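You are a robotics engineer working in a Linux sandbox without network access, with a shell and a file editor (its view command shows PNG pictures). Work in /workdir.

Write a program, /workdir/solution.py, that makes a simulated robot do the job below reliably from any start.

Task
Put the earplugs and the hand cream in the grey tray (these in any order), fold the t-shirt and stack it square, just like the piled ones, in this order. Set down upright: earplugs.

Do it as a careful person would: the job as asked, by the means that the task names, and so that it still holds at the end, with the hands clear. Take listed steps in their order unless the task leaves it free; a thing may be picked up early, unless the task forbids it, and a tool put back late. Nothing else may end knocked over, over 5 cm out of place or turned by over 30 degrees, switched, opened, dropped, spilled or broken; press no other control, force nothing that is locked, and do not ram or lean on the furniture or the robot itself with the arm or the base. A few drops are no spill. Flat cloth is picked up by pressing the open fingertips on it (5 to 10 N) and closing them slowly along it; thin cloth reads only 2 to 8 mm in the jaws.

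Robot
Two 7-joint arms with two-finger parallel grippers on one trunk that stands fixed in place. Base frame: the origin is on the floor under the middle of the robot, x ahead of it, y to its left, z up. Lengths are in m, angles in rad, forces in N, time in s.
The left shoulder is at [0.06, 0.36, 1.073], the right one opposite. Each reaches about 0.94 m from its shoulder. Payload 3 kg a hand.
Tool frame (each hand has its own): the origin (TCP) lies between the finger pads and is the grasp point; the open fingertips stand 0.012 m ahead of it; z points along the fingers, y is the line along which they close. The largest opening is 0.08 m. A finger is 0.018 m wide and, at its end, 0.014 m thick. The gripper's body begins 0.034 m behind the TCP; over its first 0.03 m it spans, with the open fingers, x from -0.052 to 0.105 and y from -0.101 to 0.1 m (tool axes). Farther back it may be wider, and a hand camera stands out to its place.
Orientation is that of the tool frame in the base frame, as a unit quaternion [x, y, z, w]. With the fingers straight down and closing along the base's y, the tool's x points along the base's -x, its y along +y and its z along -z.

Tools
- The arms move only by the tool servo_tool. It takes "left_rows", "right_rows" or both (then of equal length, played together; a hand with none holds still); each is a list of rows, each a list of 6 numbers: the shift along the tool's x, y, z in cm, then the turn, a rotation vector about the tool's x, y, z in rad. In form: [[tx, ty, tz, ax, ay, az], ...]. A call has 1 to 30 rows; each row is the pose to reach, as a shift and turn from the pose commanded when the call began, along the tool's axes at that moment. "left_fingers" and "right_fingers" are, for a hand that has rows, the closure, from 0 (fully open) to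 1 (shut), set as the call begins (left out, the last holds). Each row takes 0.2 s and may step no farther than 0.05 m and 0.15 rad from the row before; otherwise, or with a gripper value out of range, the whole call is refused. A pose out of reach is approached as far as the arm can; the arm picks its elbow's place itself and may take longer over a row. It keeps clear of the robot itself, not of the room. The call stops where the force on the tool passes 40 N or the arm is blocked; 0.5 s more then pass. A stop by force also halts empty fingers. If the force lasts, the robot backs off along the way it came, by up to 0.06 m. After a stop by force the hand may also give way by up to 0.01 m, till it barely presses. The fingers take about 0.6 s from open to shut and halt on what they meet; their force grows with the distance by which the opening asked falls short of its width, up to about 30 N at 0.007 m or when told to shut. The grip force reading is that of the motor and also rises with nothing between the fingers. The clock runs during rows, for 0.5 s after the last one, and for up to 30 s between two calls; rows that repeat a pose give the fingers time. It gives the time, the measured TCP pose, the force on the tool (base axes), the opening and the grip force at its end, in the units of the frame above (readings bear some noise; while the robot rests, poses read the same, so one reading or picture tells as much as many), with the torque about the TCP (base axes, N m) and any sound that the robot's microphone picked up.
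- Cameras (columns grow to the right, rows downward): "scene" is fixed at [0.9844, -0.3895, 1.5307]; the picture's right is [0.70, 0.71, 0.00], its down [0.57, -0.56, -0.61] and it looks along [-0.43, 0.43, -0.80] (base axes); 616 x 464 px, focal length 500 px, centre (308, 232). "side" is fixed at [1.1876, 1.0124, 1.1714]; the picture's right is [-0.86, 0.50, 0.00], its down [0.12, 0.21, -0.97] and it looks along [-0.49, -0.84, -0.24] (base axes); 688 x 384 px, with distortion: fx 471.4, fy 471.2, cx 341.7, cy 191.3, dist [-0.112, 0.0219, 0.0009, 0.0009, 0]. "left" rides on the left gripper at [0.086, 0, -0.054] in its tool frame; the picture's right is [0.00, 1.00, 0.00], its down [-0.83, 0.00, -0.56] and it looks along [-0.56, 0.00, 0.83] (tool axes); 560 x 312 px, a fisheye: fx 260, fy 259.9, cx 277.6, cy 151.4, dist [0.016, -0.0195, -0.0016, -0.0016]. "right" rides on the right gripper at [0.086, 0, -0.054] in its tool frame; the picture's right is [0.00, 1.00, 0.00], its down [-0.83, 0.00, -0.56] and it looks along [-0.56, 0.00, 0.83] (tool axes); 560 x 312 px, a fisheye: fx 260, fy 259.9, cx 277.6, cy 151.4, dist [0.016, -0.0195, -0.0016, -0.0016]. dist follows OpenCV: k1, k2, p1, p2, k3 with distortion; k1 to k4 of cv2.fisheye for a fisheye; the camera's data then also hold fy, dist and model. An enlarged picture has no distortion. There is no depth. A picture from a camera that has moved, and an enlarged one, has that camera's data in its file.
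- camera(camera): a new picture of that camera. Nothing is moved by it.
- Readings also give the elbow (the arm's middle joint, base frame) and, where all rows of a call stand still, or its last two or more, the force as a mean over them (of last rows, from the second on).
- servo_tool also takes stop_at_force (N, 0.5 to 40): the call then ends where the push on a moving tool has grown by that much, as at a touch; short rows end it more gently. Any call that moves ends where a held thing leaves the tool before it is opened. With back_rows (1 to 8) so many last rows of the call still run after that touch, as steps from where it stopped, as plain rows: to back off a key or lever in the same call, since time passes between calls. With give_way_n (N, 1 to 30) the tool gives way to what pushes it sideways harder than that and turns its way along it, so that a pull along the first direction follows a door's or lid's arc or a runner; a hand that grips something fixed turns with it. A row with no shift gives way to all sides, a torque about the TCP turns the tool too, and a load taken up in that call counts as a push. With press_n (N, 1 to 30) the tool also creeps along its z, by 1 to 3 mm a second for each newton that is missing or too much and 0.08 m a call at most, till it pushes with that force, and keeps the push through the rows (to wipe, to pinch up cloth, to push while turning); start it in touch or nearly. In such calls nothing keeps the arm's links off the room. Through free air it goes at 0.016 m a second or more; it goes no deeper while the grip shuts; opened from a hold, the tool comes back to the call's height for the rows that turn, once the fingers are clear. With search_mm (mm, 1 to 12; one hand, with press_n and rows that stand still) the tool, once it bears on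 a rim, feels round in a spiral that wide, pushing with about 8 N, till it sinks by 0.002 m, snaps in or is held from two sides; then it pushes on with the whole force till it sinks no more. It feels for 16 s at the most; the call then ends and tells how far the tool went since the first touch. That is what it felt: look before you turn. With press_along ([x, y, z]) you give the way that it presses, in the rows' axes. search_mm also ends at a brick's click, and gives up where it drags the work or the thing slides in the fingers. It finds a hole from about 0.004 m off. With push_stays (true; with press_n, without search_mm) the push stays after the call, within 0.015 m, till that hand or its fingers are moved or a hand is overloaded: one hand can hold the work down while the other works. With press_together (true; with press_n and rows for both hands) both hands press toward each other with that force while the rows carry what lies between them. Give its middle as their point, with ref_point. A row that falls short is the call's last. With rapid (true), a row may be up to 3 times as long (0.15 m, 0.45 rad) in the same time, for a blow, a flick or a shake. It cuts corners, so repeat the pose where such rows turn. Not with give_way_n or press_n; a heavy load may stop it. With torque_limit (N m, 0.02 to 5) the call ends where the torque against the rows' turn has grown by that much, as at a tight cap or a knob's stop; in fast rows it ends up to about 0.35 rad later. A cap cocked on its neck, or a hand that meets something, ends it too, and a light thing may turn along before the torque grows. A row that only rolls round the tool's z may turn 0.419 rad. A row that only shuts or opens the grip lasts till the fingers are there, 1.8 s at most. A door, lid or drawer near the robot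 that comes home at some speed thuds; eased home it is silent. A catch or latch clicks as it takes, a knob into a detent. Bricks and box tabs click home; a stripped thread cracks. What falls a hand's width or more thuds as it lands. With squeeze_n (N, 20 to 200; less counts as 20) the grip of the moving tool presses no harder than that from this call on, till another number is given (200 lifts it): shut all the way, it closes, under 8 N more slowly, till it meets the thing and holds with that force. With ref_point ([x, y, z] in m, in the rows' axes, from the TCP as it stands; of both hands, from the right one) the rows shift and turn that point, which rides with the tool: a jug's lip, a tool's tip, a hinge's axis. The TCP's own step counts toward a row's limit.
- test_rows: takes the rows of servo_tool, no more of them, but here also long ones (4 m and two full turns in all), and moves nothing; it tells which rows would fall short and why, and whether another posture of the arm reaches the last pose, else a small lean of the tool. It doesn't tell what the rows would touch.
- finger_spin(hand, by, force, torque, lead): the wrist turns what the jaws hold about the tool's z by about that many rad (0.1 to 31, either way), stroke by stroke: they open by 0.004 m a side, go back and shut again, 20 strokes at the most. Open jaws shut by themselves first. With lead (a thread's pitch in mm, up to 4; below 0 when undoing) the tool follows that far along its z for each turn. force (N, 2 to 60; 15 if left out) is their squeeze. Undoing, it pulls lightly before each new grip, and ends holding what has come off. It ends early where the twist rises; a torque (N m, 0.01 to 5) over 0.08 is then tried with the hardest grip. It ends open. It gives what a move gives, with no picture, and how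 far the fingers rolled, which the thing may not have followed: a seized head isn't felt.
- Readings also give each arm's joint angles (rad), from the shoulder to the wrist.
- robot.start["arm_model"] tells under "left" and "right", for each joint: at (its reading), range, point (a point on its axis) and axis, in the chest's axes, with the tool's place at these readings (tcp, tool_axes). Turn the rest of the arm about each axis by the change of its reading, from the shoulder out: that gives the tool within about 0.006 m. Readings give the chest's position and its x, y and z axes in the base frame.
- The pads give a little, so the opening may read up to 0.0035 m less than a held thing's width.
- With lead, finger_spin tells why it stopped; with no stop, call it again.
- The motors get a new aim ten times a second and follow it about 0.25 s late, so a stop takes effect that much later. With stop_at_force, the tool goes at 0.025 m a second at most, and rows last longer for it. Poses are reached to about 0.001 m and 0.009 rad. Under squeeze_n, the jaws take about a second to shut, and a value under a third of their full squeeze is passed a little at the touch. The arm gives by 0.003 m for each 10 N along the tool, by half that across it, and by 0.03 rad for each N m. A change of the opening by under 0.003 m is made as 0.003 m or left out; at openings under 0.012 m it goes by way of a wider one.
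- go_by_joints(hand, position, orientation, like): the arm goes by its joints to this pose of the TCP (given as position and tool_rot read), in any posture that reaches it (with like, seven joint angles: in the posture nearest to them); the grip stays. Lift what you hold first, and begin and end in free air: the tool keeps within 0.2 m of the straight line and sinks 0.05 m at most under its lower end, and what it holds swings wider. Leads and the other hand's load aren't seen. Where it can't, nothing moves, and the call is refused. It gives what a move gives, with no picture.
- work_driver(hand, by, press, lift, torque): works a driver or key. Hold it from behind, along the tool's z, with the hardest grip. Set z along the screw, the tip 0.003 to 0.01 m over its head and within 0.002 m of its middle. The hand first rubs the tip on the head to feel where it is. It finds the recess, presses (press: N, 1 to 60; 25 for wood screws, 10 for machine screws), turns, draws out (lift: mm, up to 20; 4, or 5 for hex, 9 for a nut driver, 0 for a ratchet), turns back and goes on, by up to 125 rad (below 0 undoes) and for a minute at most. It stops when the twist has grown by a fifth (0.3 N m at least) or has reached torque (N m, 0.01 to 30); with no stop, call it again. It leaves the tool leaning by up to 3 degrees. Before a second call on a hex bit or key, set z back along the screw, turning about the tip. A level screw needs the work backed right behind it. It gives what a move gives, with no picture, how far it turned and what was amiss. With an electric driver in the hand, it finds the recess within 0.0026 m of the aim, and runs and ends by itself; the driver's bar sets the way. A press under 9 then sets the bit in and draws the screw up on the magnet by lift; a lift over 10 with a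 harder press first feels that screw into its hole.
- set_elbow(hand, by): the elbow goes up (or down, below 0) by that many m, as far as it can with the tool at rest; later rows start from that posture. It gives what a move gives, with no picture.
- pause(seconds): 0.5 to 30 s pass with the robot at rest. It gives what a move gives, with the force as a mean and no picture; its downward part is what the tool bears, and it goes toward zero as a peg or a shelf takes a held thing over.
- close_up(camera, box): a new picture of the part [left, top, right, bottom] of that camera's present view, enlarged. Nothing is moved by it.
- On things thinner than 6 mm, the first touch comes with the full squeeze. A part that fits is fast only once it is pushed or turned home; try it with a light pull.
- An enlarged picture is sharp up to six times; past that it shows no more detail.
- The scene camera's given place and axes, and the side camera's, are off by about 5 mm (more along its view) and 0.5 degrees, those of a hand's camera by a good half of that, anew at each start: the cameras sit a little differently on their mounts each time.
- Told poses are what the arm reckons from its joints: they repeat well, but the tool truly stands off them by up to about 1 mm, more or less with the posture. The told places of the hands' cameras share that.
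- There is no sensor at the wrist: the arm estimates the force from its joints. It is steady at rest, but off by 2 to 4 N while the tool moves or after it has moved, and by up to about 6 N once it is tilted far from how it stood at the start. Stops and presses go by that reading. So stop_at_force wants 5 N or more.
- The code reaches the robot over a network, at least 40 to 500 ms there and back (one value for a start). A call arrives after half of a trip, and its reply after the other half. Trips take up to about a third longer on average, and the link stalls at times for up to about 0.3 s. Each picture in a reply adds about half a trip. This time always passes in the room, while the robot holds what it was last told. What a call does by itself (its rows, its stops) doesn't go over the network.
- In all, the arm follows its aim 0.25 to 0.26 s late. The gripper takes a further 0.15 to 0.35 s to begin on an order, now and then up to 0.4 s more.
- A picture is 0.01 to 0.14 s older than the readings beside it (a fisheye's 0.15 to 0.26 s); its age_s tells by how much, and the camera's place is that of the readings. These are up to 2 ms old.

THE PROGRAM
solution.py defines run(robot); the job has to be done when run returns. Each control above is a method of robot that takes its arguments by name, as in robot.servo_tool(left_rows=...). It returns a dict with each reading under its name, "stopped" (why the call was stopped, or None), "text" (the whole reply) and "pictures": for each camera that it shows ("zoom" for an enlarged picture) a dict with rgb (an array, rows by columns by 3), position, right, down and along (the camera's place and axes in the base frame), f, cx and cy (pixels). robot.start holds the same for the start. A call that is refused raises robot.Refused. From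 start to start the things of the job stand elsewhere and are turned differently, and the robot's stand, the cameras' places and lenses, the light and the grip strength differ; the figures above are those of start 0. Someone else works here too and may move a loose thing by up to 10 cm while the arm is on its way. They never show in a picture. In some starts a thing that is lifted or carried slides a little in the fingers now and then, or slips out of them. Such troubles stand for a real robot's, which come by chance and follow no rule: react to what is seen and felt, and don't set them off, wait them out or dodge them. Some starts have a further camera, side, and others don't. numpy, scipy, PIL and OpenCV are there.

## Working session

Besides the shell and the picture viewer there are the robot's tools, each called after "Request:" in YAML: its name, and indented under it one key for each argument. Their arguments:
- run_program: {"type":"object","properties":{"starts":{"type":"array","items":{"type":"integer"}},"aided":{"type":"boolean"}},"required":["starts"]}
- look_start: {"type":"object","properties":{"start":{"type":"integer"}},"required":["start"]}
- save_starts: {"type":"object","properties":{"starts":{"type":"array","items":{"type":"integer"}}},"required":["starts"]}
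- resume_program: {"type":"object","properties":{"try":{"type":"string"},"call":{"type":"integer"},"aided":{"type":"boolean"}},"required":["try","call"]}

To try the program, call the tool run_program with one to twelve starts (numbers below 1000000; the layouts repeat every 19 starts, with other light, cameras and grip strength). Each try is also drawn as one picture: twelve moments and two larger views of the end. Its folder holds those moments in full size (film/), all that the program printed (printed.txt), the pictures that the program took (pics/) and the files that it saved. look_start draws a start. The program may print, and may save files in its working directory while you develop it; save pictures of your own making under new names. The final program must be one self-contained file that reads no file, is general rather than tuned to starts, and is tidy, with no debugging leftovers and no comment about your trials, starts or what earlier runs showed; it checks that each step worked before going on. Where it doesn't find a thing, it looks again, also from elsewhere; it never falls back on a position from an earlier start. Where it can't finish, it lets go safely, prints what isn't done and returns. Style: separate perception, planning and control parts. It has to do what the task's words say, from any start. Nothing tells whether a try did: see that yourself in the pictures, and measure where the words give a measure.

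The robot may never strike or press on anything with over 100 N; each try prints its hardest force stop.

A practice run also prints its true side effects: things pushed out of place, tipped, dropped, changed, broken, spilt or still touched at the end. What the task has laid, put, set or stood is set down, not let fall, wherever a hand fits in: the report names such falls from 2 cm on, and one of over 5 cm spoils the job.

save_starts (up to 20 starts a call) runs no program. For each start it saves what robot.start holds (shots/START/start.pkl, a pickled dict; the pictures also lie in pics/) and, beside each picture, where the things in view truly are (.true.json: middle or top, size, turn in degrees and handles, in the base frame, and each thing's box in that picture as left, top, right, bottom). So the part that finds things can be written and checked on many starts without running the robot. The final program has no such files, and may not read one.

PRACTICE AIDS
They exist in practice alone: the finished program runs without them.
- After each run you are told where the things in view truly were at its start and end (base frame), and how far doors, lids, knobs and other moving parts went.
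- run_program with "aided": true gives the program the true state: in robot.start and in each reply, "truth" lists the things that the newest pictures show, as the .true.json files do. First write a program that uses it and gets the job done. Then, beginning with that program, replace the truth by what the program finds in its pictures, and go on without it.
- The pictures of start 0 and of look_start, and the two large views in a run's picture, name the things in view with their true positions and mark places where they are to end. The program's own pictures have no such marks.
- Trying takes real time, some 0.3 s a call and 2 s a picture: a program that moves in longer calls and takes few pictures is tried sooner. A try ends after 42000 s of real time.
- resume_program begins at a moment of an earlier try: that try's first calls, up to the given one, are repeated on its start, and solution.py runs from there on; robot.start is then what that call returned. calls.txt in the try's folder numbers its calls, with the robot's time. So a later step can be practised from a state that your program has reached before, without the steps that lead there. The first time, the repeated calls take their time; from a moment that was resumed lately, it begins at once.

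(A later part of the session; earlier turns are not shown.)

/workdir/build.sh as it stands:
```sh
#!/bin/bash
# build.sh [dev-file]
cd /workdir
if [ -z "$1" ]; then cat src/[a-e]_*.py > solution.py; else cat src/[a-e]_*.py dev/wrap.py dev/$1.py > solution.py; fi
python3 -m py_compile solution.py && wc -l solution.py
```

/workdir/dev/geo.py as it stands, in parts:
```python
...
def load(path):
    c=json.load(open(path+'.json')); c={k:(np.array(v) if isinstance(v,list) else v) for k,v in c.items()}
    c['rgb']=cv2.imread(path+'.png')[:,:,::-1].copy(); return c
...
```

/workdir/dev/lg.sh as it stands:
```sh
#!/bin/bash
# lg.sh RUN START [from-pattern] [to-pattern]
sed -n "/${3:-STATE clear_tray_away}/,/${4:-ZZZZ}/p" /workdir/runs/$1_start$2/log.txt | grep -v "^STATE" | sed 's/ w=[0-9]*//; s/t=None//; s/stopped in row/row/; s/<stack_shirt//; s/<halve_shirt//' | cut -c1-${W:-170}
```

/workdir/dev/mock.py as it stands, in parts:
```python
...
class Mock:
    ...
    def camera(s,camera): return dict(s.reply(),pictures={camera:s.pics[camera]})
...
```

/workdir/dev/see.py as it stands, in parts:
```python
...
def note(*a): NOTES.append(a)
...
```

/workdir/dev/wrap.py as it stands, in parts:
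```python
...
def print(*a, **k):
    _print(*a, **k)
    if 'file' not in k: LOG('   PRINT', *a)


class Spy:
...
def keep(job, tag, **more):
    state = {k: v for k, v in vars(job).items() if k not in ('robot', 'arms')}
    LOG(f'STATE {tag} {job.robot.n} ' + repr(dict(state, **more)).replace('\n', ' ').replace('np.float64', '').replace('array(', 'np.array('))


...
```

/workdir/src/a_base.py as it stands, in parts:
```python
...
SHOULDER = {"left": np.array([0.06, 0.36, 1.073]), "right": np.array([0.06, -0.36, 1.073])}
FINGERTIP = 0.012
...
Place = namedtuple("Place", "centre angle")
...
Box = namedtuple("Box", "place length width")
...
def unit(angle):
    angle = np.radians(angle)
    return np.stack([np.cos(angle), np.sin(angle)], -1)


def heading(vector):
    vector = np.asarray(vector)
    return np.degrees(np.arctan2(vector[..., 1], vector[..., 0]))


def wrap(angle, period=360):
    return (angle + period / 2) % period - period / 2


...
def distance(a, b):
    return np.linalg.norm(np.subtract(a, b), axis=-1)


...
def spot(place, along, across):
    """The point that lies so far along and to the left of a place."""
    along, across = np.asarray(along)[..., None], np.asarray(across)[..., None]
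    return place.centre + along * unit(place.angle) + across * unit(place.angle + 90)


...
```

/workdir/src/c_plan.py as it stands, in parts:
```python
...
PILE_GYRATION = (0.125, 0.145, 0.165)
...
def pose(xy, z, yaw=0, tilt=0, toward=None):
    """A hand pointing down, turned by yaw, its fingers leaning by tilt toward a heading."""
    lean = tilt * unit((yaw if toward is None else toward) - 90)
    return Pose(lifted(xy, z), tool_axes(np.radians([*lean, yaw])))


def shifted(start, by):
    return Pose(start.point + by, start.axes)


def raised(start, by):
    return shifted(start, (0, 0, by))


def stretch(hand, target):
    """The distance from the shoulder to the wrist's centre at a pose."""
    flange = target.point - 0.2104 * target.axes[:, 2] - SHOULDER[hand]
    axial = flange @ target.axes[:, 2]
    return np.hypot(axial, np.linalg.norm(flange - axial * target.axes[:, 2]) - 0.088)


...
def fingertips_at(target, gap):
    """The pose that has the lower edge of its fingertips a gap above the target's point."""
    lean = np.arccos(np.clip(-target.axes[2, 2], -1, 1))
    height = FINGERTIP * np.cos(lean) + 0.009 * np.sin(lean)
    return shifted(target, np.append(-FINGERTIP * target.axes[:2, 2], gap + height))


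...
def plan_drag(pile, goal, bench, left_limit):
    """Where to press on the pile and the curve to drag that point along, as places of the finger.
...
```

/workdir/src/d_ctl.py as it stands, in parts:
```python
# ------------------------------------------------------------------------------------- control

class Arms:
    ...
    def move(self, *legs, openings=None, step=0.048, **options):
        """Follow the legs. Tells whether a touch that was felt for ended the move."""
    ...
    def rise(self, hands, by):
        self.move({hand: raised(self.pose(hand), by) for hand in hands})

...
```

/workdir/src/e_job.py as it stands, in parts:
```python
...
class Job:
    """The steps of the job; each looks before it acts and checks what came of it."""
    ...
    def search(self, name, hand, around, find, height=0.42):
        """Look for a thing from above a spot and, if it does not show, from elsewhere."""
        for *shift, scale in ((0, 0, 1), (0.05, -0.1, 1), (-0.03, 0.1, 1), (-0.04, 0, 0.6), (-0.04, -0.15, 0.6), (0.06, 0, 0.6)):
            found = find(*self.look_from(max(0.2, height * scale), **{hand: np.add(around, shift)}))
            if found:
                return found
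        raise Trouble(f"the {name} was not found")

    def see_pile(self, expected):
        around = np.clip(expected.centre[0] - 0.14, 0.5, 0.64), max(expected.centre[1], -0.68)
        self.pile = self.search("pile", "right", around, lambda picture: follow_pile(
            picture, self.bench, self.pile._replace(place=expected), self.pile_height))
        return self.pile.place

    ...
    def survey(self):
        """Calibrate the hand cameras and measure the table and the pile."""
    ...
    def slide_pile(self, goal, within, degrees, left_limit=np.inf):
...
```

```bash
cd /workdir && cat > /tmp/t1.py <<'E'
exec(open('/workdir/dev/see.py').read())
exec(open('/workdir/src/c_plan.py').read())
for s in (41,47,38):
    L=[l for l in open(f'/workdir/runs/034_start{s}/log.txt') if l.startswith('STATE see_half')][0]
    st=eval(L.split(' ',3)[3])
    print(s,st['pile'],st['shirt_edge'])
    pl=plan_drag(st['pile'],Place(np.array([0.635,-0.43]),-68),st['bench'],st['shirt_edge'])
    print(pl[0],pl[len(pl)//2],pl[-1],stretch('right',pose(pl[0].centre,0.797,pl[0].angle)))
E
python3 /tmp/t1.py; cat runs/034_start41/printed.txt | tail -20 | cut -c1-300
```

```text
41 Box(place=Place(centre=array([ 0.802, -0.709]), angle=5.972230088635724), length=0.32968225780827415, width=0.2687966518478178) -0.20600000000000007
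Place(centre=array([ 0.693, -0.72 ]), angle=np.float64(29.604948015864466)) Place(centre=array([ 0.573, -0.57 ]), angle=np.float64(0.1618131320859817)) Place(centre=array([ 0.594, -0.328]), angle=np.float64(-37.05825868520481)) 0.6432690603963771
47 Box(place=Place(centre=array([ 0.801, -0.719]), angle=2.5715189731293435), length=0.3309357918763148, width=0.2690573207274684) -0.20800000000000007
Place(centre=array([ 0.691, -0.724]), angle=np.float64(29.418290653919016)) Place(centre=array([ 0.573, -0.554]), angle=np.float64(-1.5086158192474528)) Place(centre=array([ 0.594, -0.328]), angle=np.float64(-35.10192877193644)) 0.6435042177609236
38 Box(place=Place(centre=array([ 0.749, -0.656]), angle=4.353529112571605), length=0.3357827372403525, width=0.2708539908502374) -0.22599999999999998
Place(centre=array([ 0.639, -0.664]), angle=np.float64(25.746113862229485)) Place(centre=array([ 0.574, -0.534]), angle=np.float64(0.04301424043086399)) Place(centre=array([ 0.594, -0.328]), angle=np.float64(-33.376660188815464)) 0.5700995576373419
<run_path>.Trouble: the right hand did not get where it should
```

View /workdir/runs/034_start41/film.png

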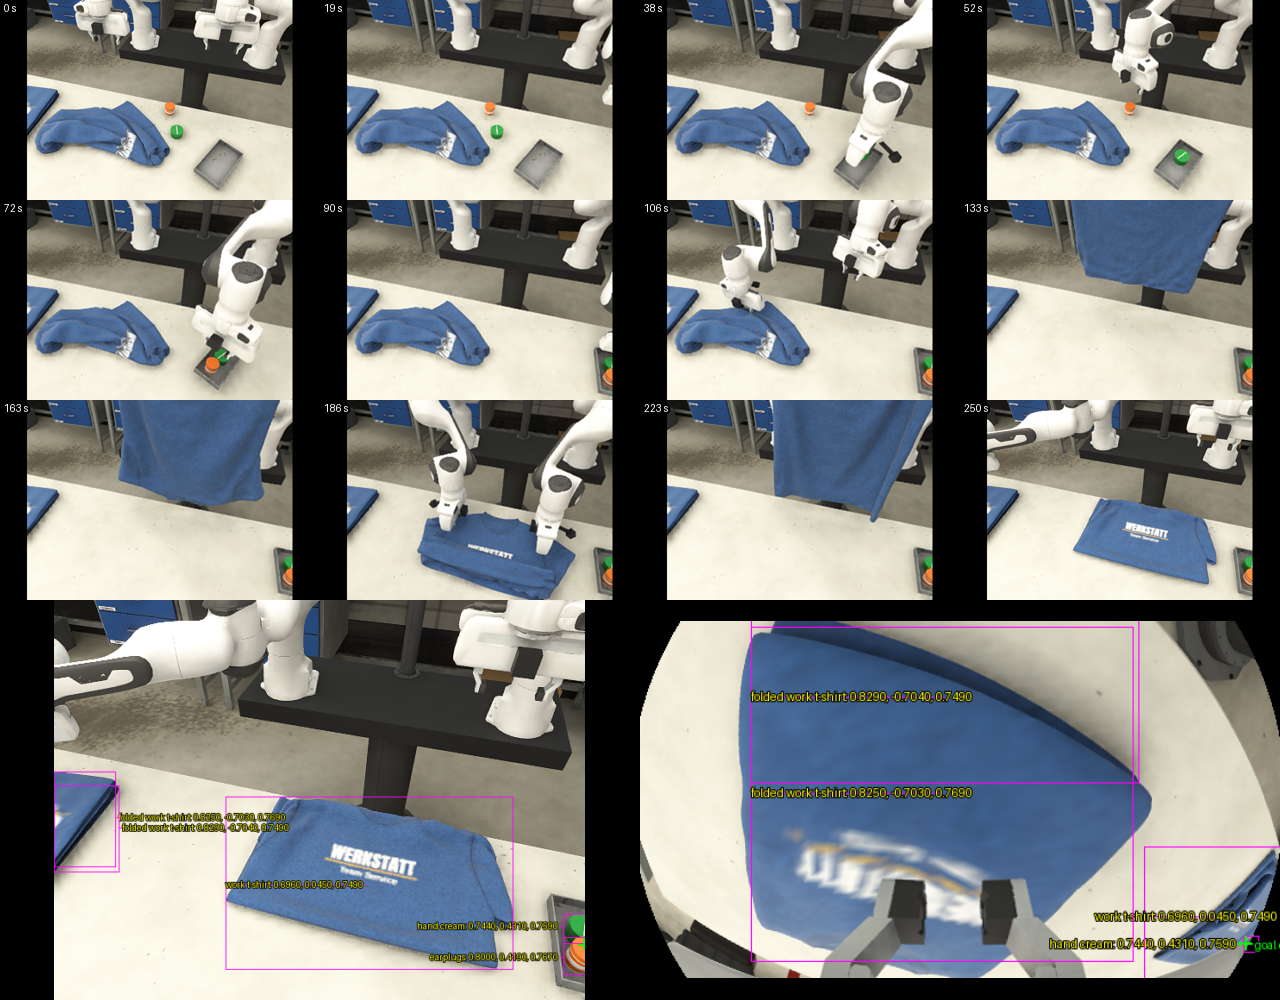

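```bash
cd /workdir && python3 - <<'E'
import re
p='src/c_plan.py'; s=open(p).read()
s=s.replace('''# ------------------------------------------------------------------------------------- control
''','''def plan_push(pile, goal):
    """How far to the left of the middle to push on the pile's near end, and the places it then passes.

    The pile follows two fingers for as long as the line of their push runs between them. The
    push's slant and its distance from the middle set how sharply the pile turns.
    """
    def course(offset, first_slant, last_slant, length, steps=16):
        slants = np.linspace(first_slant, last_slant, steps)
        turns = np.degrees(-(offset + slants * pile.length / 2) / PILE_GYRATION[1] ** 2 * length / steps)
        angles = pile.place.angle + np.r_[0, np.cumsum(turns)]
        headings = angles[:-1] + turns / 2
        moves = (unit(headings) + slants[:, None] * unit(headings + 90)) * length / steps
        return [Place(*place) for place in zip(pile.place.centre + np.cumsum(np.vstack([[0, 0], moves]), 0), angles)]

    def misfit(plan):
        end = course(*plan)[-1]
        return [*(end.centre - goal.centre) / 0.01, wrap(end.angle - goal.angle) / 8, *plan[:3] / [0.15, 0.5, 0.5]]

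    most = np.array([pile.width / 2 - 0.065, 0.45, 0.45, 0.5])
    plan = least_squares(misfit, [0, 0, 0, 0.1], bounds=(most * [-1, -1, -1, 0], most), x_scale=most).x
    return plan[0], course(*plan, int(plan[3] / 0.015) + 2)


# ------------------------------------------------------------------------------------- control
''')
open(p,'w').write(s)
E
cat > /tmp/t2.py <<'E'
exec(open('/workdir/dev/see.py').read())
exec(open('/workdir/src/c_plan.py').read())
for s in range(19):
    T=[t for f in glob.glob(f'/workdir/shots/{s}/pics/*.true.json') for t in json.load(open(f))['things'] if 'folded' in t['name']]
    if not T: print(s,'none'); continue
    t=T[0]; a=wrap(t['yaw']+90,180); home=Place(np.array(t['centre'][:2])-0.02*unit(a),a)
    off,pl=plan_push(Box(Place(np.array([0.63,-0.43]),-66),0.335,0.27),home)
    e=pl[-1]; print(s,home.centre,round(a),'off %.3f n %d miss %.3f %.0f'%(off,len(pl),distance(e.centre,home.centre),e.angle-a),'pusher',spot(pl[0],-0.17,off),spot(e,-0.17,off),'minx %.3f'%min(spot(p,-0.17,off)[0] for p in pl), 'rel yaw %.0f'%(e.angle+180-heading(spot(e,-0.17,off)-SHOULDER['right'][:2])))
E
python3 /tmp/t2.py
```

```text
0 none
1 none
2 none
3 none
4 none
5 none
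6 none
7 none
8 none
9 none
10 none
11 none
12 none
13 none
14 none
15 none
16 none
17 none
18 none
```

```bash
cd /workdir && ls shots/3/pics; python3 -c "
import json,glob
for f in glob.glob('shots/3/pics/*.true.json'):
    for t in json.load(open(f))['things']: print(f[-20:],str(t)[:260])
" | head -20; grep -h "STATE survey" runs/0{28,29,30,31,32,33,34}*/log.txt | python3 -c "
import sys,re
for l in sys.stdin: print(re.search(r\"'pile_home': (Place.*?angle=[-\d.]{5})\",l)[1])" | sort | uniq | head -50; grep -h "folded" runs/034_start38/printed.txt | head
```

```text
000_left.json
000_left.png
000_left.true.json
000_right.json
000_right.png
000_right.true.json
000_scene.json
000_scene.png
000_scene.true.json
000_side.json
000_side.png
000_side.true.json
s/000_side.true.json {'name': 'earplugs', 'centre': [0.603, -0.047, 0.763], 'size': [0.045, 0.045, 0.047], 'yaw': -114.0, 'tilt': 0, 'foot_top_z': [0.74, 0.787], 'box': [341, 217, 358, 240]}
s/000_side.true.json {'name': 'grey tray', 'top': [0.799, 0.187, 0.744], 'size': [0.088, 0.158], 'yaw': -117.0}
s/000_side.true.json {'name': 'hand cream', 'centre': [0.71, 0.01, 0.755], 'size': [0.052, 0.052, 0.03], 'yaw': 18.0, 'tilt': 0, 'foot_top_z': [0.74, 0.77], 'box': [299, 232, 321, 251]}
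s/000_side.true.json {'name': 'work t-shirt', 'centre': [0.79, -0.291, 0.757], 'corners': [[0.93, -0.49, 0.742], [0.865, -0.019, 0.749], [0.688, -0.095, 0.741], [0.742, -0.522, 0.749]], 'top_z': 0.814, 'own_corners': [[0.758, -0.438, 0.742], [0.78, -0.432, 0.741], [0.596, -0.231, 
s/000_side.true.json {'name': 'grey tray', 'centre': [0.799, 0.187, 0.752], 'size': [0.1, 0.17, 0.025], 'yaw': -117.0, 'tilt': 0, 'foot_top_z': [0.74, 0.765], 'box': [227, 255, 324, 295]}
/000_scene.true.json {'name': 'earplugs', 'centre': [0.603, -0.047, 0.763], 'size': [0.045, 0.045, 0.047], 'yaw': -114.0, 'tilt': 0, 'foot_top_z': [0.74, 0.787], 'box': [317, 237, 340, 268]}
/000_scene.true.json {'name': 'grey tray', 'top': [0.799, 0.187, 0.744], 'size': [0.088, 0.158], 'yaw': -117.0}
/000_scene.true.json {'name': 'hand cream', 'centre': [0.71, 0.01, 0.755], 'size': [0.052, 0.052, 0.03], 'yaw': 18.0, 'tilt': 0, 'foot_top_z': [0.74, 0.77], 'box': [281, 284, 309, 316]}
/000_scene.true.json {'name': 'work t-shirt', 'centre': [0.79, -0.291, 0.757], 'corners': [[0.93, -0.49, 0.742], [0.865, -0.019, 0.749], [0.688, -0.095, 0.741], [0.742, -0.522, 0.749]], 'top_z': 0.814, 'own_corners': [[0.758, -0.438, 0.742], [0.78, -0.432, 0.741], [0.596, -0.231, 
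/000_scene.true.json {'name': 'grey tray', 'centre': [0.799, 0.187, 0.752], 'size': [0.1, 0.17, 0.025], 'yaw': -117.0, 'tilt': 0, 'foot_top_z': [0.74, 0.765], 'box': [244, 371, 355, 444]}
/000_right.true.json {'name': 'earplugs', 'centre': [0.603, -0.047, 0.763], 'size': [0.045, 0.045, 0.047], 'yaw': -114.0, 'tilt': 0, 'foot_top_z': [0.74, 0.787], 'box': [435, 54, 475, 92]}
/000_right.true.json {'name': 'grey tray', 'top': [0.799, 0.187, 0.744], 'size': [0.088, 0.158], 'yaw': -117.0}
/000_right.true.json {'name': 'hand cream', 'centre': [0.71, 0.01, 0.755], 'size': [0.052, 0.052, 0.03], 'yaw': 18.0, 'tilt': 0, 'foot_top_z': [0.74, 0.77], 'box': [444, 110, 474, 143]}
/000_right.true.json {'name': 'work t-shirt', 'centre': [0.79, -0.291, 0.757], 'corners': [[0.93, -0.49, 0.742], [0.865, -0.019, 0.749], [0.688, -0.095, 0.741], [0.742, -0.522, 0.749]], 'top_z': 0.814, 'own_corners': [[0.758, -0.438, 0.742], [0.78, -0.432, 0.741], [0.596, -0.231, 
/000_right.true.json {'name': 'grey tray', 'centre': [0.799, 0.187, 0.752], 'size': [0.1, 0.17, 0.025], 'yaw': -117.0, 'tilt': 0, 'foot_top_z': [0.74, 0.765], 'box': [462, 119, 524, 199]}
s/000_left.true.json {'name': 'earplugs', 'centre': [0.603, -0.047, 0.763], 'size': [0.045, 0.045, 0.047], 'yaw': -114.0, 'tilt': 0, 'foot_top_z': [0.74, 0.787], 'box': [132, 79, 169, 116]}
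s/000_left.true.json {'name': 'grey tray', 'top': [0.799, 0.187, 0.744], 'size': [0.088, 0.158], 'yaw': -117.0}
s/000_left.true.json {'name': 'hand cream', 'centre': [0.71, 0.01, 0.755], 'size': [0.052, 0.052, 0.03], 'yaw': 18.0, 'tilt': 0, 'foot_top_z': [0.74, 0.77], 'box': [181, 132, 212, 167]}
s/000_left.true.json {'name': 'work t-shirt', 'centre': [0.79, -0.291, 0.757], 'corners': [[0.93, -0.49, 0.742], [0.865, -0.019, 0.749], [0.688, -0.095, 0.741], [0.742, -0.522, 0.749]], 'top_z': 0.814, 'own_corners': [[0.758, -0.438, 0.742], [0.78, -0.432, 0.741], [0.596, -0.231, 
s/000_left.true.json {'name': 'grey tray', 'centre': [0.799, 0.187, 0.752], 'size': [0.1, 0.17, 0.025], 'yaw': -117.0, 'tilt': 0, 'foot_top_z': [0.74, 0.765], 'box': [254, 140, 343, 224]}grep: runs/028*/log.txt: No such file or directory
grep: runs/029*/log.txt: No such file or directory
Traceback (most recent call last):
  File "<string>", line 3, in <module>
    for l in sys.stdin: print(re.search(r"'pile_home': (Place.*?angle=[-\d.]{5})",l)[1])
                              ~~~~~~~~~~~~~~~~~~~~~~~~~~~~~~~~~~~~~~~~~~~~~~~~~~~~~~^^^
TypeError: 'NoneType' object is not subscriptable
```

```bash
cd /workdir && cat > /tmp/t2.py <<'E'
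exec(open('/workdir/dev/see.py').read())
exec(open('/workdir/src/c_plan.py').read())
H={}
for f in sorted(glob.glob('/workdir/runs/03*/log.txt')):
    s=int(f.split('start')[1].split('/')[0])
    for l in open(f):
        if l.startswith('STATE'):
            st=eval(l.split(' ',3)[3])
            if st['pile_home']: H[s%19]=st['pile_home']
            break
for s in range(19):
    for f in glob.glob(f'/workdir/shots/{s}/pics/*.true.json')+glob.glob(f'/workdir/shots/1??/pics/*.true.json'):
        k=int(f.split('/')[3])%19
        for t in json.load(open(f))['things']:
            if 'folded' in t['name'] and 'centre' in t and k not in H:
                a=wrap(t['yaw']+90,180); H[k]=Place(np.array(t['centre'][:2])-0.02*unit(a),a)
pickle.dump({k:(v.centre,v.angle) for k,v in H.items()},open('/workdir/dev/homes.pkl','wb'))
for s,home in sorted(H.items()):
    a=home.angle
    off,pl=plan_push(Box(Place(np.array([0.63,-0.43]),-66),0.335,0.27),home)
    e=pl[-1]; print(s,home.centre,round(a),'off %.3f n %d miss %.3f %.0f'%(off,len(pl),distance(e.centre,home.centre),e.angle-a),'pusher',spot(pl[0],-0.17,off),spot(e,-0.17,off),'minx %.3f'%min(spot(p,-0.17,off)[0] for p in pl), 'rel yaw %.0f'%(e.angle+180-heading(spot(e,-0.17,off)-SHOULDER['right'][:2])))
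E
python3 /tmp/t2.py
```

```text
Traceback (most recent call last):
  File "/tmp/t2.py", line 20, in <module>
    off,pl=plan_push(Box(Place(np.array([0.63,-0.43]),-66),0.335,0.27),home)
           ^^^^^^^^^
NameError: name 'plan_push' is not defined
```

```bash
cd /workdir && grep -n "control$" src/*.py; python3 - <<'E'
p='/workdir/src/c_plan.py'; s=open(p).read()
s=s.rstrip('\n')+'''


def plan_push(pile, goal):
    """How far to the left of the middle to push on the pile's near end, and the places it then passes.

    The pile follows two fingers for as long as the line of their push runs between them. The
    push's slant and its distance from the middle set how sharply the pile turns.
    """
    def course(offset, first_slant, last_slant, length, steps=16):
        slants = np.linspace(first_slant, last_slant, steps)
        turns = np.degrees(-(offset + slants * pile.length / 2) / PILE_GYRATION[1] ** 2 * length / steps)
        angles = pile.place.angle + np.r_[0, np.cumsum(turns)]
        headings = angles[:-1] + turns / 2
        moves = (unit(headings) + slants[:, None] * unit(headings + 90)) * length / steps
        return [Place(*place) for place in zip(pile.place.centre + np.cumsum(np.vstack([[0, 0], moves]), 0), angles)]

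    def misfit(plan):
        end = course(*plan)[-1]
        return [*(end.centre - goal.centre) / 0.01, wrap(end.angle - goal.angle) / 8, *plan[:3] / [0.15, 0.5, 0.5]]

    most = np.array([pile.width / 2 - 0.065, 0.45, 0.45, 0.5])
    plan = least_squares(misfit, [0, 0, 0, 0.1], bounds=(most * [-1, -1, -1, 0], most), x_scale=most).x
    return plan[0], course(*plan, int(plan[3] / 0.015) + 2)


'''
open(p,'w').write(s)
E
python3 /tmp/t2.py
```

```text
src/d_ctl.py:1:# ------------------------------------------------------------------------------------- control
0 [ 0.749 -0.656] 4 off -0.014 n 19 miss 0.008 -11 pusher [ 0.548 -0.28 ] [ 0.585 -0.647] minx 0.516 rel yaw 202
1 [ 0.828 -0.582] -3 off -0.070 n 20 miss 0.001 -0 pusher [ 0.497 -0.303] [ 0.654 -0.645] minx 0.488 rel yaw 203
3 [ 0.802 -0.709] 6 off -0.000 n 24 miss 0.004 -7 pusher [ 0.56  -0.275] [ 0.635 -0.705] minx 0.529 rel yaw 210
4 [ 0.801 -0.583] 1 off -0.070 n 19 miss 0.001 -1 pusher [ 0.497 -0.303] [ 0.631 -0.654] minx 0.485 rel yaw 207
6 [ 0.789 -0.71 ] 0 off 0.003 n 23 miss 0.003 -5 pusher [ 0.564 -0.273] [ 0.623 -0.69 ] minx 0.533 rel yaw 205
8 [ 0.795 -0.687] 2 off -0.011 n 22 miss 0.002 -3 pusher [ 0.551 -0.279] [ 0.627 -0.693] minx 0.527 rel yaw 209
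9 [ 0.801 -0.719] 3 off 0.004 n 24 miss 0.003 -6 pusher [ 0.564 -0.273] [ 0.634 -0.704] minx 0.533 rel yaw 208
13 [ 0.786 -0.664] -13 off -0.025 n 21 miss 0.001 -1 pusher [ 0.538 -0.285] [ 0.615 -0.646] minx 0.535 rel yaw 193
16 [ 0.799 -0.663] -8 off -0.030 n 22 miss 0.001 -1 pusher [ 0.534 -0.287] [ 0.627 -0.666] minx 0.530 rel yaw 200
18 [ 0.738 -0.704] -1 off 0.012 n 21 miss 0.011 -18 pusher [ 0.572 -0.27 ] [ 0.59  -0.635] minx 0.542 rel yaw 189
```

```bash
cd /workdir && cat > dev/r_push.py <<'E'
def dev(robot):
    spy = Spy(robot); job = Job(spy); arms = job.arms
    job.survey(); keep(job, 'survey')
    def q(tag): note(tag, 'q', np.array(arms.reading['right_joint angles']), 'elbow', np.array(arms.reading['right_elbow']))
    home = job.pile.place
    if home.centre[1] < -0.68:
        job.see_pile(home); q('look')
        pl = plan_drag(job.pile, Place(np.array([0.635, -0.43]), -68), job.bench, -0.206)
        start = pose(pl[0].centre, 0.775 + FINGERTIP, pl[0].angle)
        try: arms.move(*({'right': raised(start, gap)} for gap in (0.07, 0.025, 0.01)), openings={'right': 0.02})
        except Trouble as t: note(t)
        note(arms.reading['text']); q('drag start')
        return
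    goal = Place(np.array([0.65, home.centre[1] - 0.03]), -60)
    for k, (yaw, tilt, gap) in enumerate([(0, 25, 0.008), (180, 45, 0.006)]):
        job.slide_pile(goal, 0.03, 8)
        off, places = plan_push(job.pile, Place(goal.centre + [0.14, -0.15 - 0.05 * k], -3))
        note('plan', off, places[0], places[-1])
        rim = [Place(spot(p, -job.pile.length / 2 - 0.009, off), p.angle) for p in places]
        poses = [fingertips_at(pose(p.centre, job.bench.z, p.angle + yaw, tilt, p.angle), gap) for p in rim]
        first = shifted(poses[0], np.append(-0.035 * unit(rim[0].angle), 0))
        arms.move({'right': raised(first, 0.09)}, openings={'right': 0.08}); q('above')
        arms.move({'right': raised(first, 0.02)}, {'right': first}); q('down')
        spy.camera(camera='right')
        arms.move({'right': poses[0]}, step=0.015)
        spy.camera(camera='right')
        h = len(poses) // 2
        for part in (poses[1:h], poses[h:]):
            arms.move(*({'right': p} for p in part)); q('pushed')
            note('expect', places[poses.index(part[-1]) if False else (h - 1 if part is not None and part[-1] is poses[h - 1] else -1)])
            spy.camera(camera='right')
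        arms.move({'right': shifted(poses[-1], np.append(-0.025 * unit(rim[-1].angle), 0.01))})
        arms.rise(['right'], 0.1)
        note('seen', job.see_pile(places[-1]), 'planned', places[-1])
E
./build.sh r_push
```

```text
1304 solution.py
```

Request:
run_program:
  starts: [41,42,17,5]
  aided: true

```text
start 41: the program ran to its end; ended at 26 s after 16 calls; force stops 0; side effects: none; picture: runs/035_start41/film.png
truly, at the start (base frame, m): earplugs middle [0.603, -0.047, 0.763], turned -114.0 degrees; grey tray top [0.799, 0.187, 0.744], turned -117.0 degrees; hand cream middle [0.71, 0.01, 0.755], turned 18.0 degrees; work t-shirt middle [0.79, -0.291, 0.757], its own corners (two of the hem, then the upper outer ends) [[0.758, -0.438, 0.742], [0.78, -0.432, 0.741], [0.596, -0.231, 0.741], [0.687, -0.324, 0.746]], the middle of its top edge [0.854, -0.038, 0.746], 32% lying open; grey tray middle [0.799, 0.187, 0.752], turned -117.0 degrees
truly, at the end (base frame, m): earplugs middle [0.603, -0.047, 0.763], turned -114.0 degrees; grey tray top [0.799, 0.187, 0.744], turned -117.0 degrees; hand cream middle [0.71, 0.01, 0.755], turned 18.0 degrees; work t-shirt middle [0.79, -0.291, 0.757], its own corners (two of the hem, then the upper outer ends) [[0.758, -0.438, 0.742], [0.78, -0.432, 0.741], [0.596, -0.231, 0.741], [0.687, -0.324, 0.746]], the middle of its top edge [0.854, -0.038, 0.746], 32% lying open; folded work t-shirt middle [0.825, -0.703, 0.769], turned -83.0 degrees; folded work t-shirt middle [0.829, -0.704, 0.749], turned -86.0 degrees; grey tray middle [0.799, 0.187, 0.752], turned -117.0 degrees

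start 42: the program ran to its end; ended at 101 s after 68 calls; force stops 0; side effects: tee pile was pushed out of place; tee pile is still touched; picture: runs/035_start42/film.png
truly, at the start (base frame, m): earplugs middle [0.665, 0.151, 0.763], turned -108.0 degrees; grey tray top [0.677, 0.341, 0.744], turned -81.0 degrees; hand cream middle [0.786, 0.206, 0.755], turned -165.0 degrees; work t-shirt middle [0.79, -0.141, 0.757], its own corners (two of the hem, then the upper outer ends) [[0.758, -0.288, 0.742], [0.78, -0.282, 0.741], [0.596, -0.081, 0.741], [0.687, -0.174, 0.746]], the middle of its top edge [0.854, 0.112, 0.746], 32% lying open; grey tray middle [0.677, 0.341, 0.752], turned -81.0 degrees
truly, at the end (base frame, m): earplugs middle [0.665, 0.151, 0.763], turned -108.0 degrees; grey tray top [0.677, 0.341, 0.744], turned -81.0 degrees; hand cream middle [0.786, 0.206, 0.755], turned -165.0 degrees; work t-shirt middle [0.79, -0.141, 0.757], its own corners (two of the hem, then the upper outer ends) [[0.758, -0.288, 0.742], [0.78, -0.282, 0.741], [0.596, -0.081, 0.741], [0.687, -0.174, 0.746]], the middle of its top edge [0.854, 0.112, 0.746], 32% lying open; folded work t-shirt middle [0.675, -0.645, 0.749], turned -140.0 degrees; folded work t-shirt middle [0.687, -0.651, 0.769], turned -135.0 degrees; grey tray middle [0.677, 0.341, 0.752], turned -81.0 degrees
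<run_path>.Trouble: the right hand did not get where it should

start 17: the program ran to its end; ended at 58 s after 37 calls; force stops 1, the hardest at 45 N; side effects: tee pile was pushed out of place; tee pile is still touched; picture: runs/035_start17/film.png
truly, at the start (base frame, m): earplugs middle [0.635, 0.217, 0.763], turned -117.0 degrees; grey tray top [0.752, 0.375, 0.744], turned -68.0 degrees; hand cream middle [0.735, 0.216, 0.755], turned 11.0 degrees; work t-shirt middle [0.79, -0.141, 0.757], its own corners (two of the hem, then the upper outer ends) [[0.758, -0.288, 0.742], [0.78, -0.282, 0.741], [0.596, -0.081, 0.741], [0.687, -0.174, 0.746]], the middle of its top edge [0.854, 0.112, 0.746], 32% lying open; grey tray middle [0.752, 0.375, 0.752], turned -68.0 degrees
truly, at the end (base frame, m): earplugs middle [0.635, 0.217, 0.763], turned -117.0 degrees; grey tray top [0.752, 0.375, 0.744], turned -68.0 degrees; hand cream middle [0.735, 0.216, 0.755], turned 11.0 degrees; work t-shirt middle [0.79, -0.141, 0.757], its own corners (two of the hem, then the upper outer ends) [[0.758, -0.288, 0.742], [0.78, -0.282, 0.741], [0.596, -0.081, 0.741], [0.687, -0.174, 0.746]], the middle of its top edge [0.854, 0.112, 0.746], 32% lying open; folded work t-shirt middle [0.78, -0.698, 0.749], turned -102.0 degrees; folded work t-shirt middle [0.786, -0.696, 0.769], turned -96.0 degrees; grey tray middle [0.752, 0.375, 0.752], turned -68.0 degrees
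<run_path>.Trouble: a move was stopped: stopped in row 8 (right hand): the force on the tool passed its limit at 45 N (the readings are from after the stop); the commanded pose is now the measured one

start 5: the program ran to its end; ended at 53 s after 37 calls; force stops 1, the hardest at 45 N; side effects: tee pile was pushed out of place; tee pile is still touched; picture: runs/035_start5/film.png
truly, at the start (base frame, m): earplugs middle [0.615, 0.191, 0.763], turned -97.0 degrees; grey tray top [0.741, 0.364, 0.744], turned -64.0 degrees; hand cream middle [0.7, 0.216, 0.755], turned -97.0 degrees; work t-shirt middle [0.79, -0.141, 0.757], its own corners (two of the hem, then the upper outer ends) [[0.758, -0.288, 0.742], [0.78, -0.282, 0.741], [0.596, -0.081, 0.741], [0.687, -0.174, 0.746]], the middle of its top edge [0.854, 0.112, 0.746], 32% lying open; grey tray middle [0.741, 0.364, 0.752], turned -64.0 degrees
truly, at the end (base frame, m): earplugs middle [0.615, 0.191, 0.763], turned -97.0 degrees; grey tray top [0.741, 0.364, 0.744], turned -64.0 degrees; hand cream middle [0.7, 0.216, 0.755], turned -97.0 degrees; work t-shirt middle [0.79, -0.141, 0.757], its own corners (two of the hem, then the upper outer ends) [[0.758, -0.288, 0.742], [0.78, -0.282, 0.741], [0.596, -0.081, 0.741], [0.687, -0.174, 0.746]], the middle of its top edge [0.854, 0.112, 0.746], 32% lying open; folded work t-shirt middle [0.751, -0.684, 0.749], turned -112.0 degrees; folded work t-shirt middle [0.757, -0.691, 0.769], turned -108.0 degrees; grey tray middle [0.741, 0.364, 0.752], turned -64.0 degrees
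<run_path>.Trouble: a move was stopped: stopped in row 5 (right hand): the force on the tool passed its limit at 45 N (the readings are from after the stop); the commanded pose is now the measured one
```

```bash
cd /workdir && dev/lg.sh 035 41 "STATE survey" | cut -c1-600; grep -A12 "time_s" runs/035_start41/log.txt | head -30 | cut -c1-400;  W=200 dev/lg.sh 035 42 "STATE survey" | grep -v "T hem\|touch_down\|rise"
```

```text
[14] search<see_pile<dev 3 t=21.9 | r 0.641,-0.680,1.160 F-3,0,-2 o80.1 g0
[15] search<see_pile<dev right 
      T hem 0.758,-0.438,0.742 0.780,-0.432,0.741 cuff 0.596,-0.231,0.741 0.687,-0.324,0.746 neck 0.854,-0.038,0.746 top 0.814
      T folded work t-shirt 0.825,-0.703,0.769 -83.0
      T folded work t-shirt 0.829,-0.704,0.749 -86.0
   # look q [-0.318  0.346 -0.232  1.384  0.08   1.421 -0.548] elbow [ 0.228 -0.435  1.343]
[16] dev<<module><_run_code 9 t=25.5 | r 0.692,-0.720,0.797 F-2,-0,-1 o19.6 g0
   # time_s: 25.5
left_position: [0.5741, 0.4656, 0.868]
left_tool_rot: [0.001, 1.0, 0.0, 0.0]
left_ft_force: [0.9, 0.7, 0.4]
left_wrist_torque: [-0.07, -0.01, 0.0]
left_opening: 0.0196
left_grip_force: 0.1
left_joint angles: [0.005, 0.272, -0.201, 2.313, 0.098, 0.565, -0.272]
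left_elbow: [0.223, 0.3759, 1.3559]
right_position: [0.692, -0.7204, 0.7973]
right_tool_rot: [-0.255, 0.967, 0.001, 0.002]
right_ft_force: [-2.5, -0.3, -0.6]
right_wrist_torque: [0.18, -0.33, 0.07]
right_opening: 0.0196
right_grip_force: 0.0
right_joint angles: [-0.443, 0.913, -0.098, 1.398, 0.108, 0.834, -1.093]
right_elbow: [0.3279, -0.4961, 1.2012]
right joints allow a turn about the tool's z of: [3.491, -2.967]
chest position: [-0.0002, 0.0, 1.073]
chest axes: [[1.0, -0.0001, 0.0001], [0.0001, 1.0, -0.0001], [-0.0001, 0.0001, 1.0]]
   # drag start q [-0.443  0.913 -0.098  1.398  0.108  0.834 -1.093] elbow [ 0.328 -0.496  1.201]
   # time_s: 25.5
left_position: [0.5741, 0.4656, 0.868]
left_tool_rot: [0.001, 1.0, 0.0, 0.0]
left_ft_force: [0.9, 0.7, 0.4]
left_wrist_torque: [-0.07, -0.01, 0.0]
left_opening: 0.0196
left_grip_force: 0.1
left_joint angles: [0.005, 0.272, -0.201, 2.313, 0.098, 0.565, -0.272]
left_elbow: [0.223, 0.3759, 1.3559]
right_position: [0.692, -0.7204, 0.7973]
right_tool_rot: [-0.255, 0.967, 0.001, 0.002]
right_ft_force: [-2.5, -0.3, -0.6]
right_wrist_torque: [0.18, -0.33, 0.07]
[14] search<see_pile<slide_pile 1 t=19.7 | r 0.640,-0.585,1.160 F1,-1,0 o80.0 g0
[15] search<see_pile<slide_pile right 
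      T folded work t-shirt 0.824,-0.581,0.769 -89.0
      T folded work t-shirt 0.831,-0.588,0.749 -91.0
[16] drag<slide_pile<dev 10 t=22.6 | r 0.803,-0.664,0.796 F1,-0,1 o19.5 g0
[19] drag<slide_pile<dev 20 t=29.6 | r 0.580,-0.656,0.788 F0,-6,10 o19.2 g0
[21] search<see_pile<slide_pile 7 t=32.8 | r 0.509,-0.615,1.160 F1,-1,-0 o79.7 g0
[22] search<see_pile<slide_pile right 
      T folded work t-shirt 0.665,-0.610,0.769 -132.0
      T folded work t-shirt 0.657,-0.612,0.749 -134.0
[23] drag<slide_pile<dev 11 t=36.6 | r 0.776,-0.620,0.798 F1,0,2 o19.8 g0
[27] drag<slide_pile<dev 4 t=41.6 | r 0.776,-0.668,0.788 F2,3,9 o19.2 g0
[29] search<see_pile<slide_pile 9 t=45.8 | r 0.512,-0.615,1.161 F-0,-1,-0 o79.7 g0
[30] search<see_pile<slide_pile right 
      T folded work t-shirt 0.667,-0.639,0.769 -140.0
      T folded work t-shirt 0.657,-0.642,0.749 -143.0
   # plan -0.0485 Place(centre=array([ 0.649, -0.63 ]), angle=np.float64(-52.04578720964257)) Place(centre=array([ 0.791, -0.764]), angle=np.float64(-4.308753143270337))
[31] dev<<module><_run_code 8 t=48.6 | r 0.480,-0.492,0.853 F-2,-1,1 o79.7 g0
   # above q [-0.363  0.131 -0.04   2.608 -1.504  0.204  1.972] elbow [ 0.174 -0.407  1.375]
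[32] dev<<module><_run_code 3 t=53.1 | r 0.479,-0.491,0.763 F-0,-1,-0 o79.7 g0
   # down q [ 0.562  0.651 -0.761  2.688 -0.281 -0.354  1.168] elbow [ 0.293 -0.28   1.288]
[33] dev<<module><_run_code right 
      T folded work t-shirt 0.657,-0.642,0.749 -143.0
      T folded work t-shirt 0.667,-0.639,0.769 -140.0
[34] dev<<module><_run_code 3 t=54.5 | r 0.500,-0.520,0.763 F-0,-0,-0 o79.7 g0
[35] dev<<module><_run_code right 
      T folded work t-shirt 0.657,-0.642,0.749 -143.0
      T folded work t-shirt 0.667,-0.639,0.769 -140.0
[36] dev<<module><_run_code 6 t=56.4 | r 0.522,-0.642,0.766 F-4,3,9 o80.0 g1
   # pushed q [-0.211  0.675 -0.49   2.33  -0.841 -0.393  0.897] elbow [ 0.301 -0.451  1.274]
   # expect Place(centre=array([ 0.697, -0.699]), angle=np.float64(-32.74786962186345))
[37] dev<<module><_run_code right 
      T folded work t-shirt 0.719,-0.683,0.749 -122.0
      T folded work t-shirt 0.725,-0.687,0.769 -118.0
[38] dev<<module><_run_code 8 t=58.8 | r 0.609,-0.799,0.769 F-8,6,19 o80.0 g0
   # pushed q [-1.436  1.105  0.757  1.712 -0.953  0.356 -0.154] elbow [ 0.158 -0.659  1.161]
   # expect Place(centre=array([ 0.791, -0.764]), angle=np.float64(-4.308753143270337))
[39] dev<<module><_run_code right 
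      T folded work t-shirt 0.807,-0.727,0.749 -94.0
      T folded work t-shirt 0.810,-0.720,0.769 -89.0
[40] dev<<module><_run_code 1 t=59.7 | r 0.586,-0.797,0.763 F-0,-0,-0 o79.7 g0
[42] search<see_pile<dev 7 t=63.9 | r 0.640,-0.682,1.159 F1,1,0 o79.7 g0
[43] search<see_pile<dev right 
      T folded work t-shirt 0.810,-0.720,0.769 -89.0
      T folded work t-shirt 0.807,-0.727,0.749 -94.0
   # seen Place(centre=array([ 0.78 , -0.721]), angle=np.float64(0.20511292962534514)) planned Place(centre=array([ 0.791, -0.764]), angle=np.float64(-4.308753143270337))
[44] search<see_pile<slide_pile 1 t=65.6 | r 0.641,-0.678,1.161 F-0,-0,-0 o79.7 g0
[45] search<see_pile<slide_pile right 
      T folded work t-shirt 0.810,-0.720,0.769 -89.0
      T folded work t-shirt 0.807,-0.727,0.749 -94.0
[46] drag<slide_pile<dev 9 t=68.2 | r 0.715,-0.769,0.799 F0,-2,2 o19.8 g0
[51] drag<slide_pile<dev 23 t=78.2 | r 0.576,-0.584,0.788 F-1,-7,12 o18.9 g0
[53] search<see_pile<slide_pile 7 t=81.4 | r 0.510,-0.615,1.161 F1,-1,-0 o80.0 g0
[54] search<see_pile<slide_pile right 
      T folded work t-shirt 0.679,-0.617,0.769 -136.0
      T folded work t-shirt 0.666,-0.611,0.749 -141.0
[55] drag<slide_pile<dev 11 t=84.5 | r 0.784,-0.633,0.798 F0,0,2 o20.2 g0
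[59] drag<slide_pile<dev 3 t=89.4 | r 0.776,-0.667,0.789 F4,4,10 o19.5 g0
[61] search<see_pile<slide_pile 9 t=93.0 | r 0.511,-0.612,1.161 F1,-1,-2 o80.0 g0
[62] search<see_pile<slide_pile right 
      T folded work t-shirt 0.673,-0.636,0.769 -142.0
      T folded work t-shirt 0.659,-0.630,0.749 -148.0
   # plan -0.0112 Place(centre=array([ 0.65, -0.62]), angle=np.float64(-55.25318165210028)) Place(centre=array([ 0.792, -0.813]), angle=np.float64(-5.95077379652227))
[63] dev<<module><_run_code 17 t=97.2 | r 0.517,-0.449,0.851 F0,-2,2 o80.0 g0
   # above q [-1.834 -0.86   1.888  2.733 -0.272 -0.23  -1.585] elbow [ 0.203 -0.133  1.259]
[64] dev<<module><_run_code 3 t=98.5 | r 0.518,-0.448,0.761 F0,0,3 o80.0 g0
   # down q [-2.007 -1.093  2.175  2.625 -0.094 -0.361 -1.522] elbow [ 0.249 -0.115  1.177]
[65] dev<<module><_run_code right 
      T folded work t-shirt 0.659,-0.630,0.749 -148.0
      T folded work t-shirt 0.673,-0.636,0.769 -142.0
[66] dev<<module><_run_code 3 t=99.9 | r 0.539,-0.477,0.761 F-1,1,1 o80.0 g0
[67] dev<<module><_run_code right 
      T folded work t-shirt 0.659,-0.630,0.749 -148.0
      T folded work t-shirt 0.673,-0.636,0.769 -142.0
[68] dev<<module><_run_code 8 t=101.2 | r 0.532,-0.518,0.763 F-1,3,3 o80.0 g0
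Traceback (most recent call last):
  File "solution.py", line 1247, in run
    dev(robot)
    ~~~^^^^^^^
  File "solution.py", line 1299, in dev
    arms.move(*({'right': p} for p in part)); q('pushed')
    ~~~~~~~~~^^^^^^^^^^^^^^^^^^^^^^^^^^^^^^^
  File "solution.py", line 736, in move
    raise Trouble(f"the {hand} hand did not get where it should")
<run_path>.Trouble: the right hand did not get where it should
```

```bash
cd /workdir && W=200 dev/lg.sh 035 17 "# plan" | grep -v "T hem\|touch_down\|rise" | head -24;  W=200 dev/lg.sh 035 5 "# plan" | grep -v "T hem\|touch_down\|rise" | head -24
```

```text
   # plan -0.0499 Place(centre=array([ 0.641, -0.602]), angle=np.float64(-53.11520739560751)) Place(centre=array([ 0.791, -0.739]), angle=np.float64(-4.171611547023097))
[30] dev<<module><_run_code 8 t=47.5 | r 0.471,-0.460,0.854 F1,0,-1 o80.0 g0
   # above q [ 0.08   0.094 -0.401  2.665 -1.424  0.208  1.997] elbow [ 0.168 -0.384  1.38 ]
[31] dev<<module><_run_code 3 t=50.8 | r 0.472,-0.461,0.763 F0,1,-1 o80.0 g0
   # down q [ 0.742  0.688 -0.89   2.698 -0.496 -0.335  1.471] elbow [ 0.281 -0.244  1.284]
[32] dev<<module><_run_code right 
      T folded work t-shirt 0.648,-0.611,0.749 -144.0
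      T folded work t-shirt 0.658,-0.609,0.769 -141.0
[33] dev<<module><_run_code 3 t=52.3 | r 0.493,-0.489,0.764 F-0,1,0 o80.0 g0
[34] dev<<module><_run_code right 
      T folded work t-shirt 0.649,-0.612,0.749 -144.0
      T folded work t-shirt 0.659,-0.610,0.769 -141.0
[35] dev<<module><_run_code 7 t=54.6 | r 0.519,-0.627,0.767 F-2,5,9 o80.0 g0
   # pushed q [-0.061  0.723 -0.637  2.334 -0.948 -0.473  1.058] elbow [ 0.315 -0.425  1.266]
   # expect Place(centre=array([ 0.697, -0.68 ]), angle=np.float64(-31.438088474187662))
[36] dev<<module><_run_code right 
      T folded work t-shirt 0.718,-0.659,0.749 -120.0
      T folded work t-shirt 0.724,-0.665,0.769 -116.0
[37] dev<<module><_run_code 8 t=57.5 | r 0.577,-0.737,0.770 F1,0,0 o80.0 g0 STOP row 8 (right hand): the force on the tool passed its limit at 45 N (the reading
Traceback (most recent call last):
  File "solution.py", line 1247, in run
    dev(robot)
    ~~~^^^^^^^
  File "solution.py", line 1299, in dev
   # plan -0.0512 Place(centre=array([ 0.647, -0.613]), angle=np.float64(-54.92196758135884)) Place(centre=array([ 0.791, -0.755]), angle=np.float64(-4.280674696996854))
[30] dev<<module><_run_code 8 t=44.3 | r 0.481,-0.470,0.853 F-0,2,-0 o79.6 g0
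   # above q [-0.326  0.113 -0.005  2.628 -1.433  0.251  2.004] elbow [ 0.171 -0.398  1.378]
[31] dev<<module><_run_code 3 t=47.9 | r 0.483,-0.469,0.763 F-1,2,0 o79.6 g0
   # down q [ 0.689  0.677 -0.841  2.674 -0.412 -0.309  1.4  ] elbow [ 0.285 -0.254  1.285]
[32] dev<<module><_run_code right 
      T folded work t-shirt 0.653,-0.627,0.749 -146.0
      T folded work t-shirt 0.664,-0.624,0.769 -143.0
[33] dev<<module><_run_code 3 t=49.2 | r 0.502,-0.498,0.762 F-2,2,-0 o79.6 g0
[34] dev<<module><_run_code right 
      T folded work t-shirt 0.654,-0.628,0.749 -146.0
      T folded work t-shirt 0.664,-0.625,0.769 -143.0
[35] dev<<module><_run_code 7 t=51.3 | r 0.523,-0.640,0.767 F-3,3,11 o79.9 g0
   # pushed q [-0.133  0.712 -0.585  2.297 -0.972 -0.429  1.07 ] elbow [ 0.31  -0.439  1.267]
   # expect Place(centre=array([ 0.7  , -0.693]), angle=np.float64(-32.50379151452516))
[36] dev<<module><_run_code right 
      T folded work t-shirt 0.722,-0.675,0.749 -122.0
      T folded work t-shirt 0.729,-0.680,0.769 -117.0
[37] dev<<module><_run_code 8 t=53.3 | r 0.544,-0.690,0.768 F-2,2,1 o79.8 g0 STOP row 5 (right hand): the force on the tool passed its limit at 45 N (the reading
Traceback (most recent call last):
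  File "solution.py", line 1247, in run
    dev(robot)
    ~~~^^^^^^^
  File "solution.py", line 1299, in dev
```

```bash
cd /workdir && cat > dev/r_push.py <<'E'
def dev(robot):
    spy = Spy(robot); job = Job(spy); arms = job.arms
    job.survey(); keep(job, 'survey')
    def q(tag): note(tag, 'q', np.array(arms.reading['right_joint angles']), 'elbow', np.array(arms.reading['right_elbow']))
    home = job.pile.place
    goal = Place(np.array([0.65, home.centre[1] - 0.03]), -60)
    for k, (yaw, tilt, gap) in enumerate([(0, 10, 0.003), (0, 0, 0.003), (0, 15, 0.002)]):
        job.slide_pile(goal, 0.03, 10)
        off, places = plan_push(job.pile, Place(goal.centre + [0.14, -0.15], -3))
        note('plan', tilt, off, places[0], places[-1])
        rim = [Place(spot(p, -job.pile.length / 2 - 0.009, off), p.angle) for p in places]
        poses = [fingertips_at(pose(p.centre, job.bench.z, p.angle + yaw, tilt, p.angle), gap) for p in rim]
        first = shifted(poses[0], np.append(-0.03 * unit(rim[0].angle), 0))
        arms.move({'right': raised(first, 0.09)}, {'right': raised(first, 0.02)}, {'right': first}, openings={'right': 0.08}); q('down')
        arms.move({'right': poses[0]}, step=0.015)
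        spy.camera(camera='right')
        for part in np.array_split(np.arange(1, len(poses)), 3):
            arms.move(*({'right': poses[i]} for i in part)); q('pushed')
            note('expect', places[part[-1]])
            spy.camera(camera='right')
        arms.move({'right': shifted(poses[-1], np.append(-0.025 * unit(rim[-1].angle), 0.01))})
        arms.rise(['right'], 0.1)
        note('seen', job.see_pile(places[-1]), 'planned', places[-1])
E
./build.sh r_push
```

```text
1293 solution.py
```

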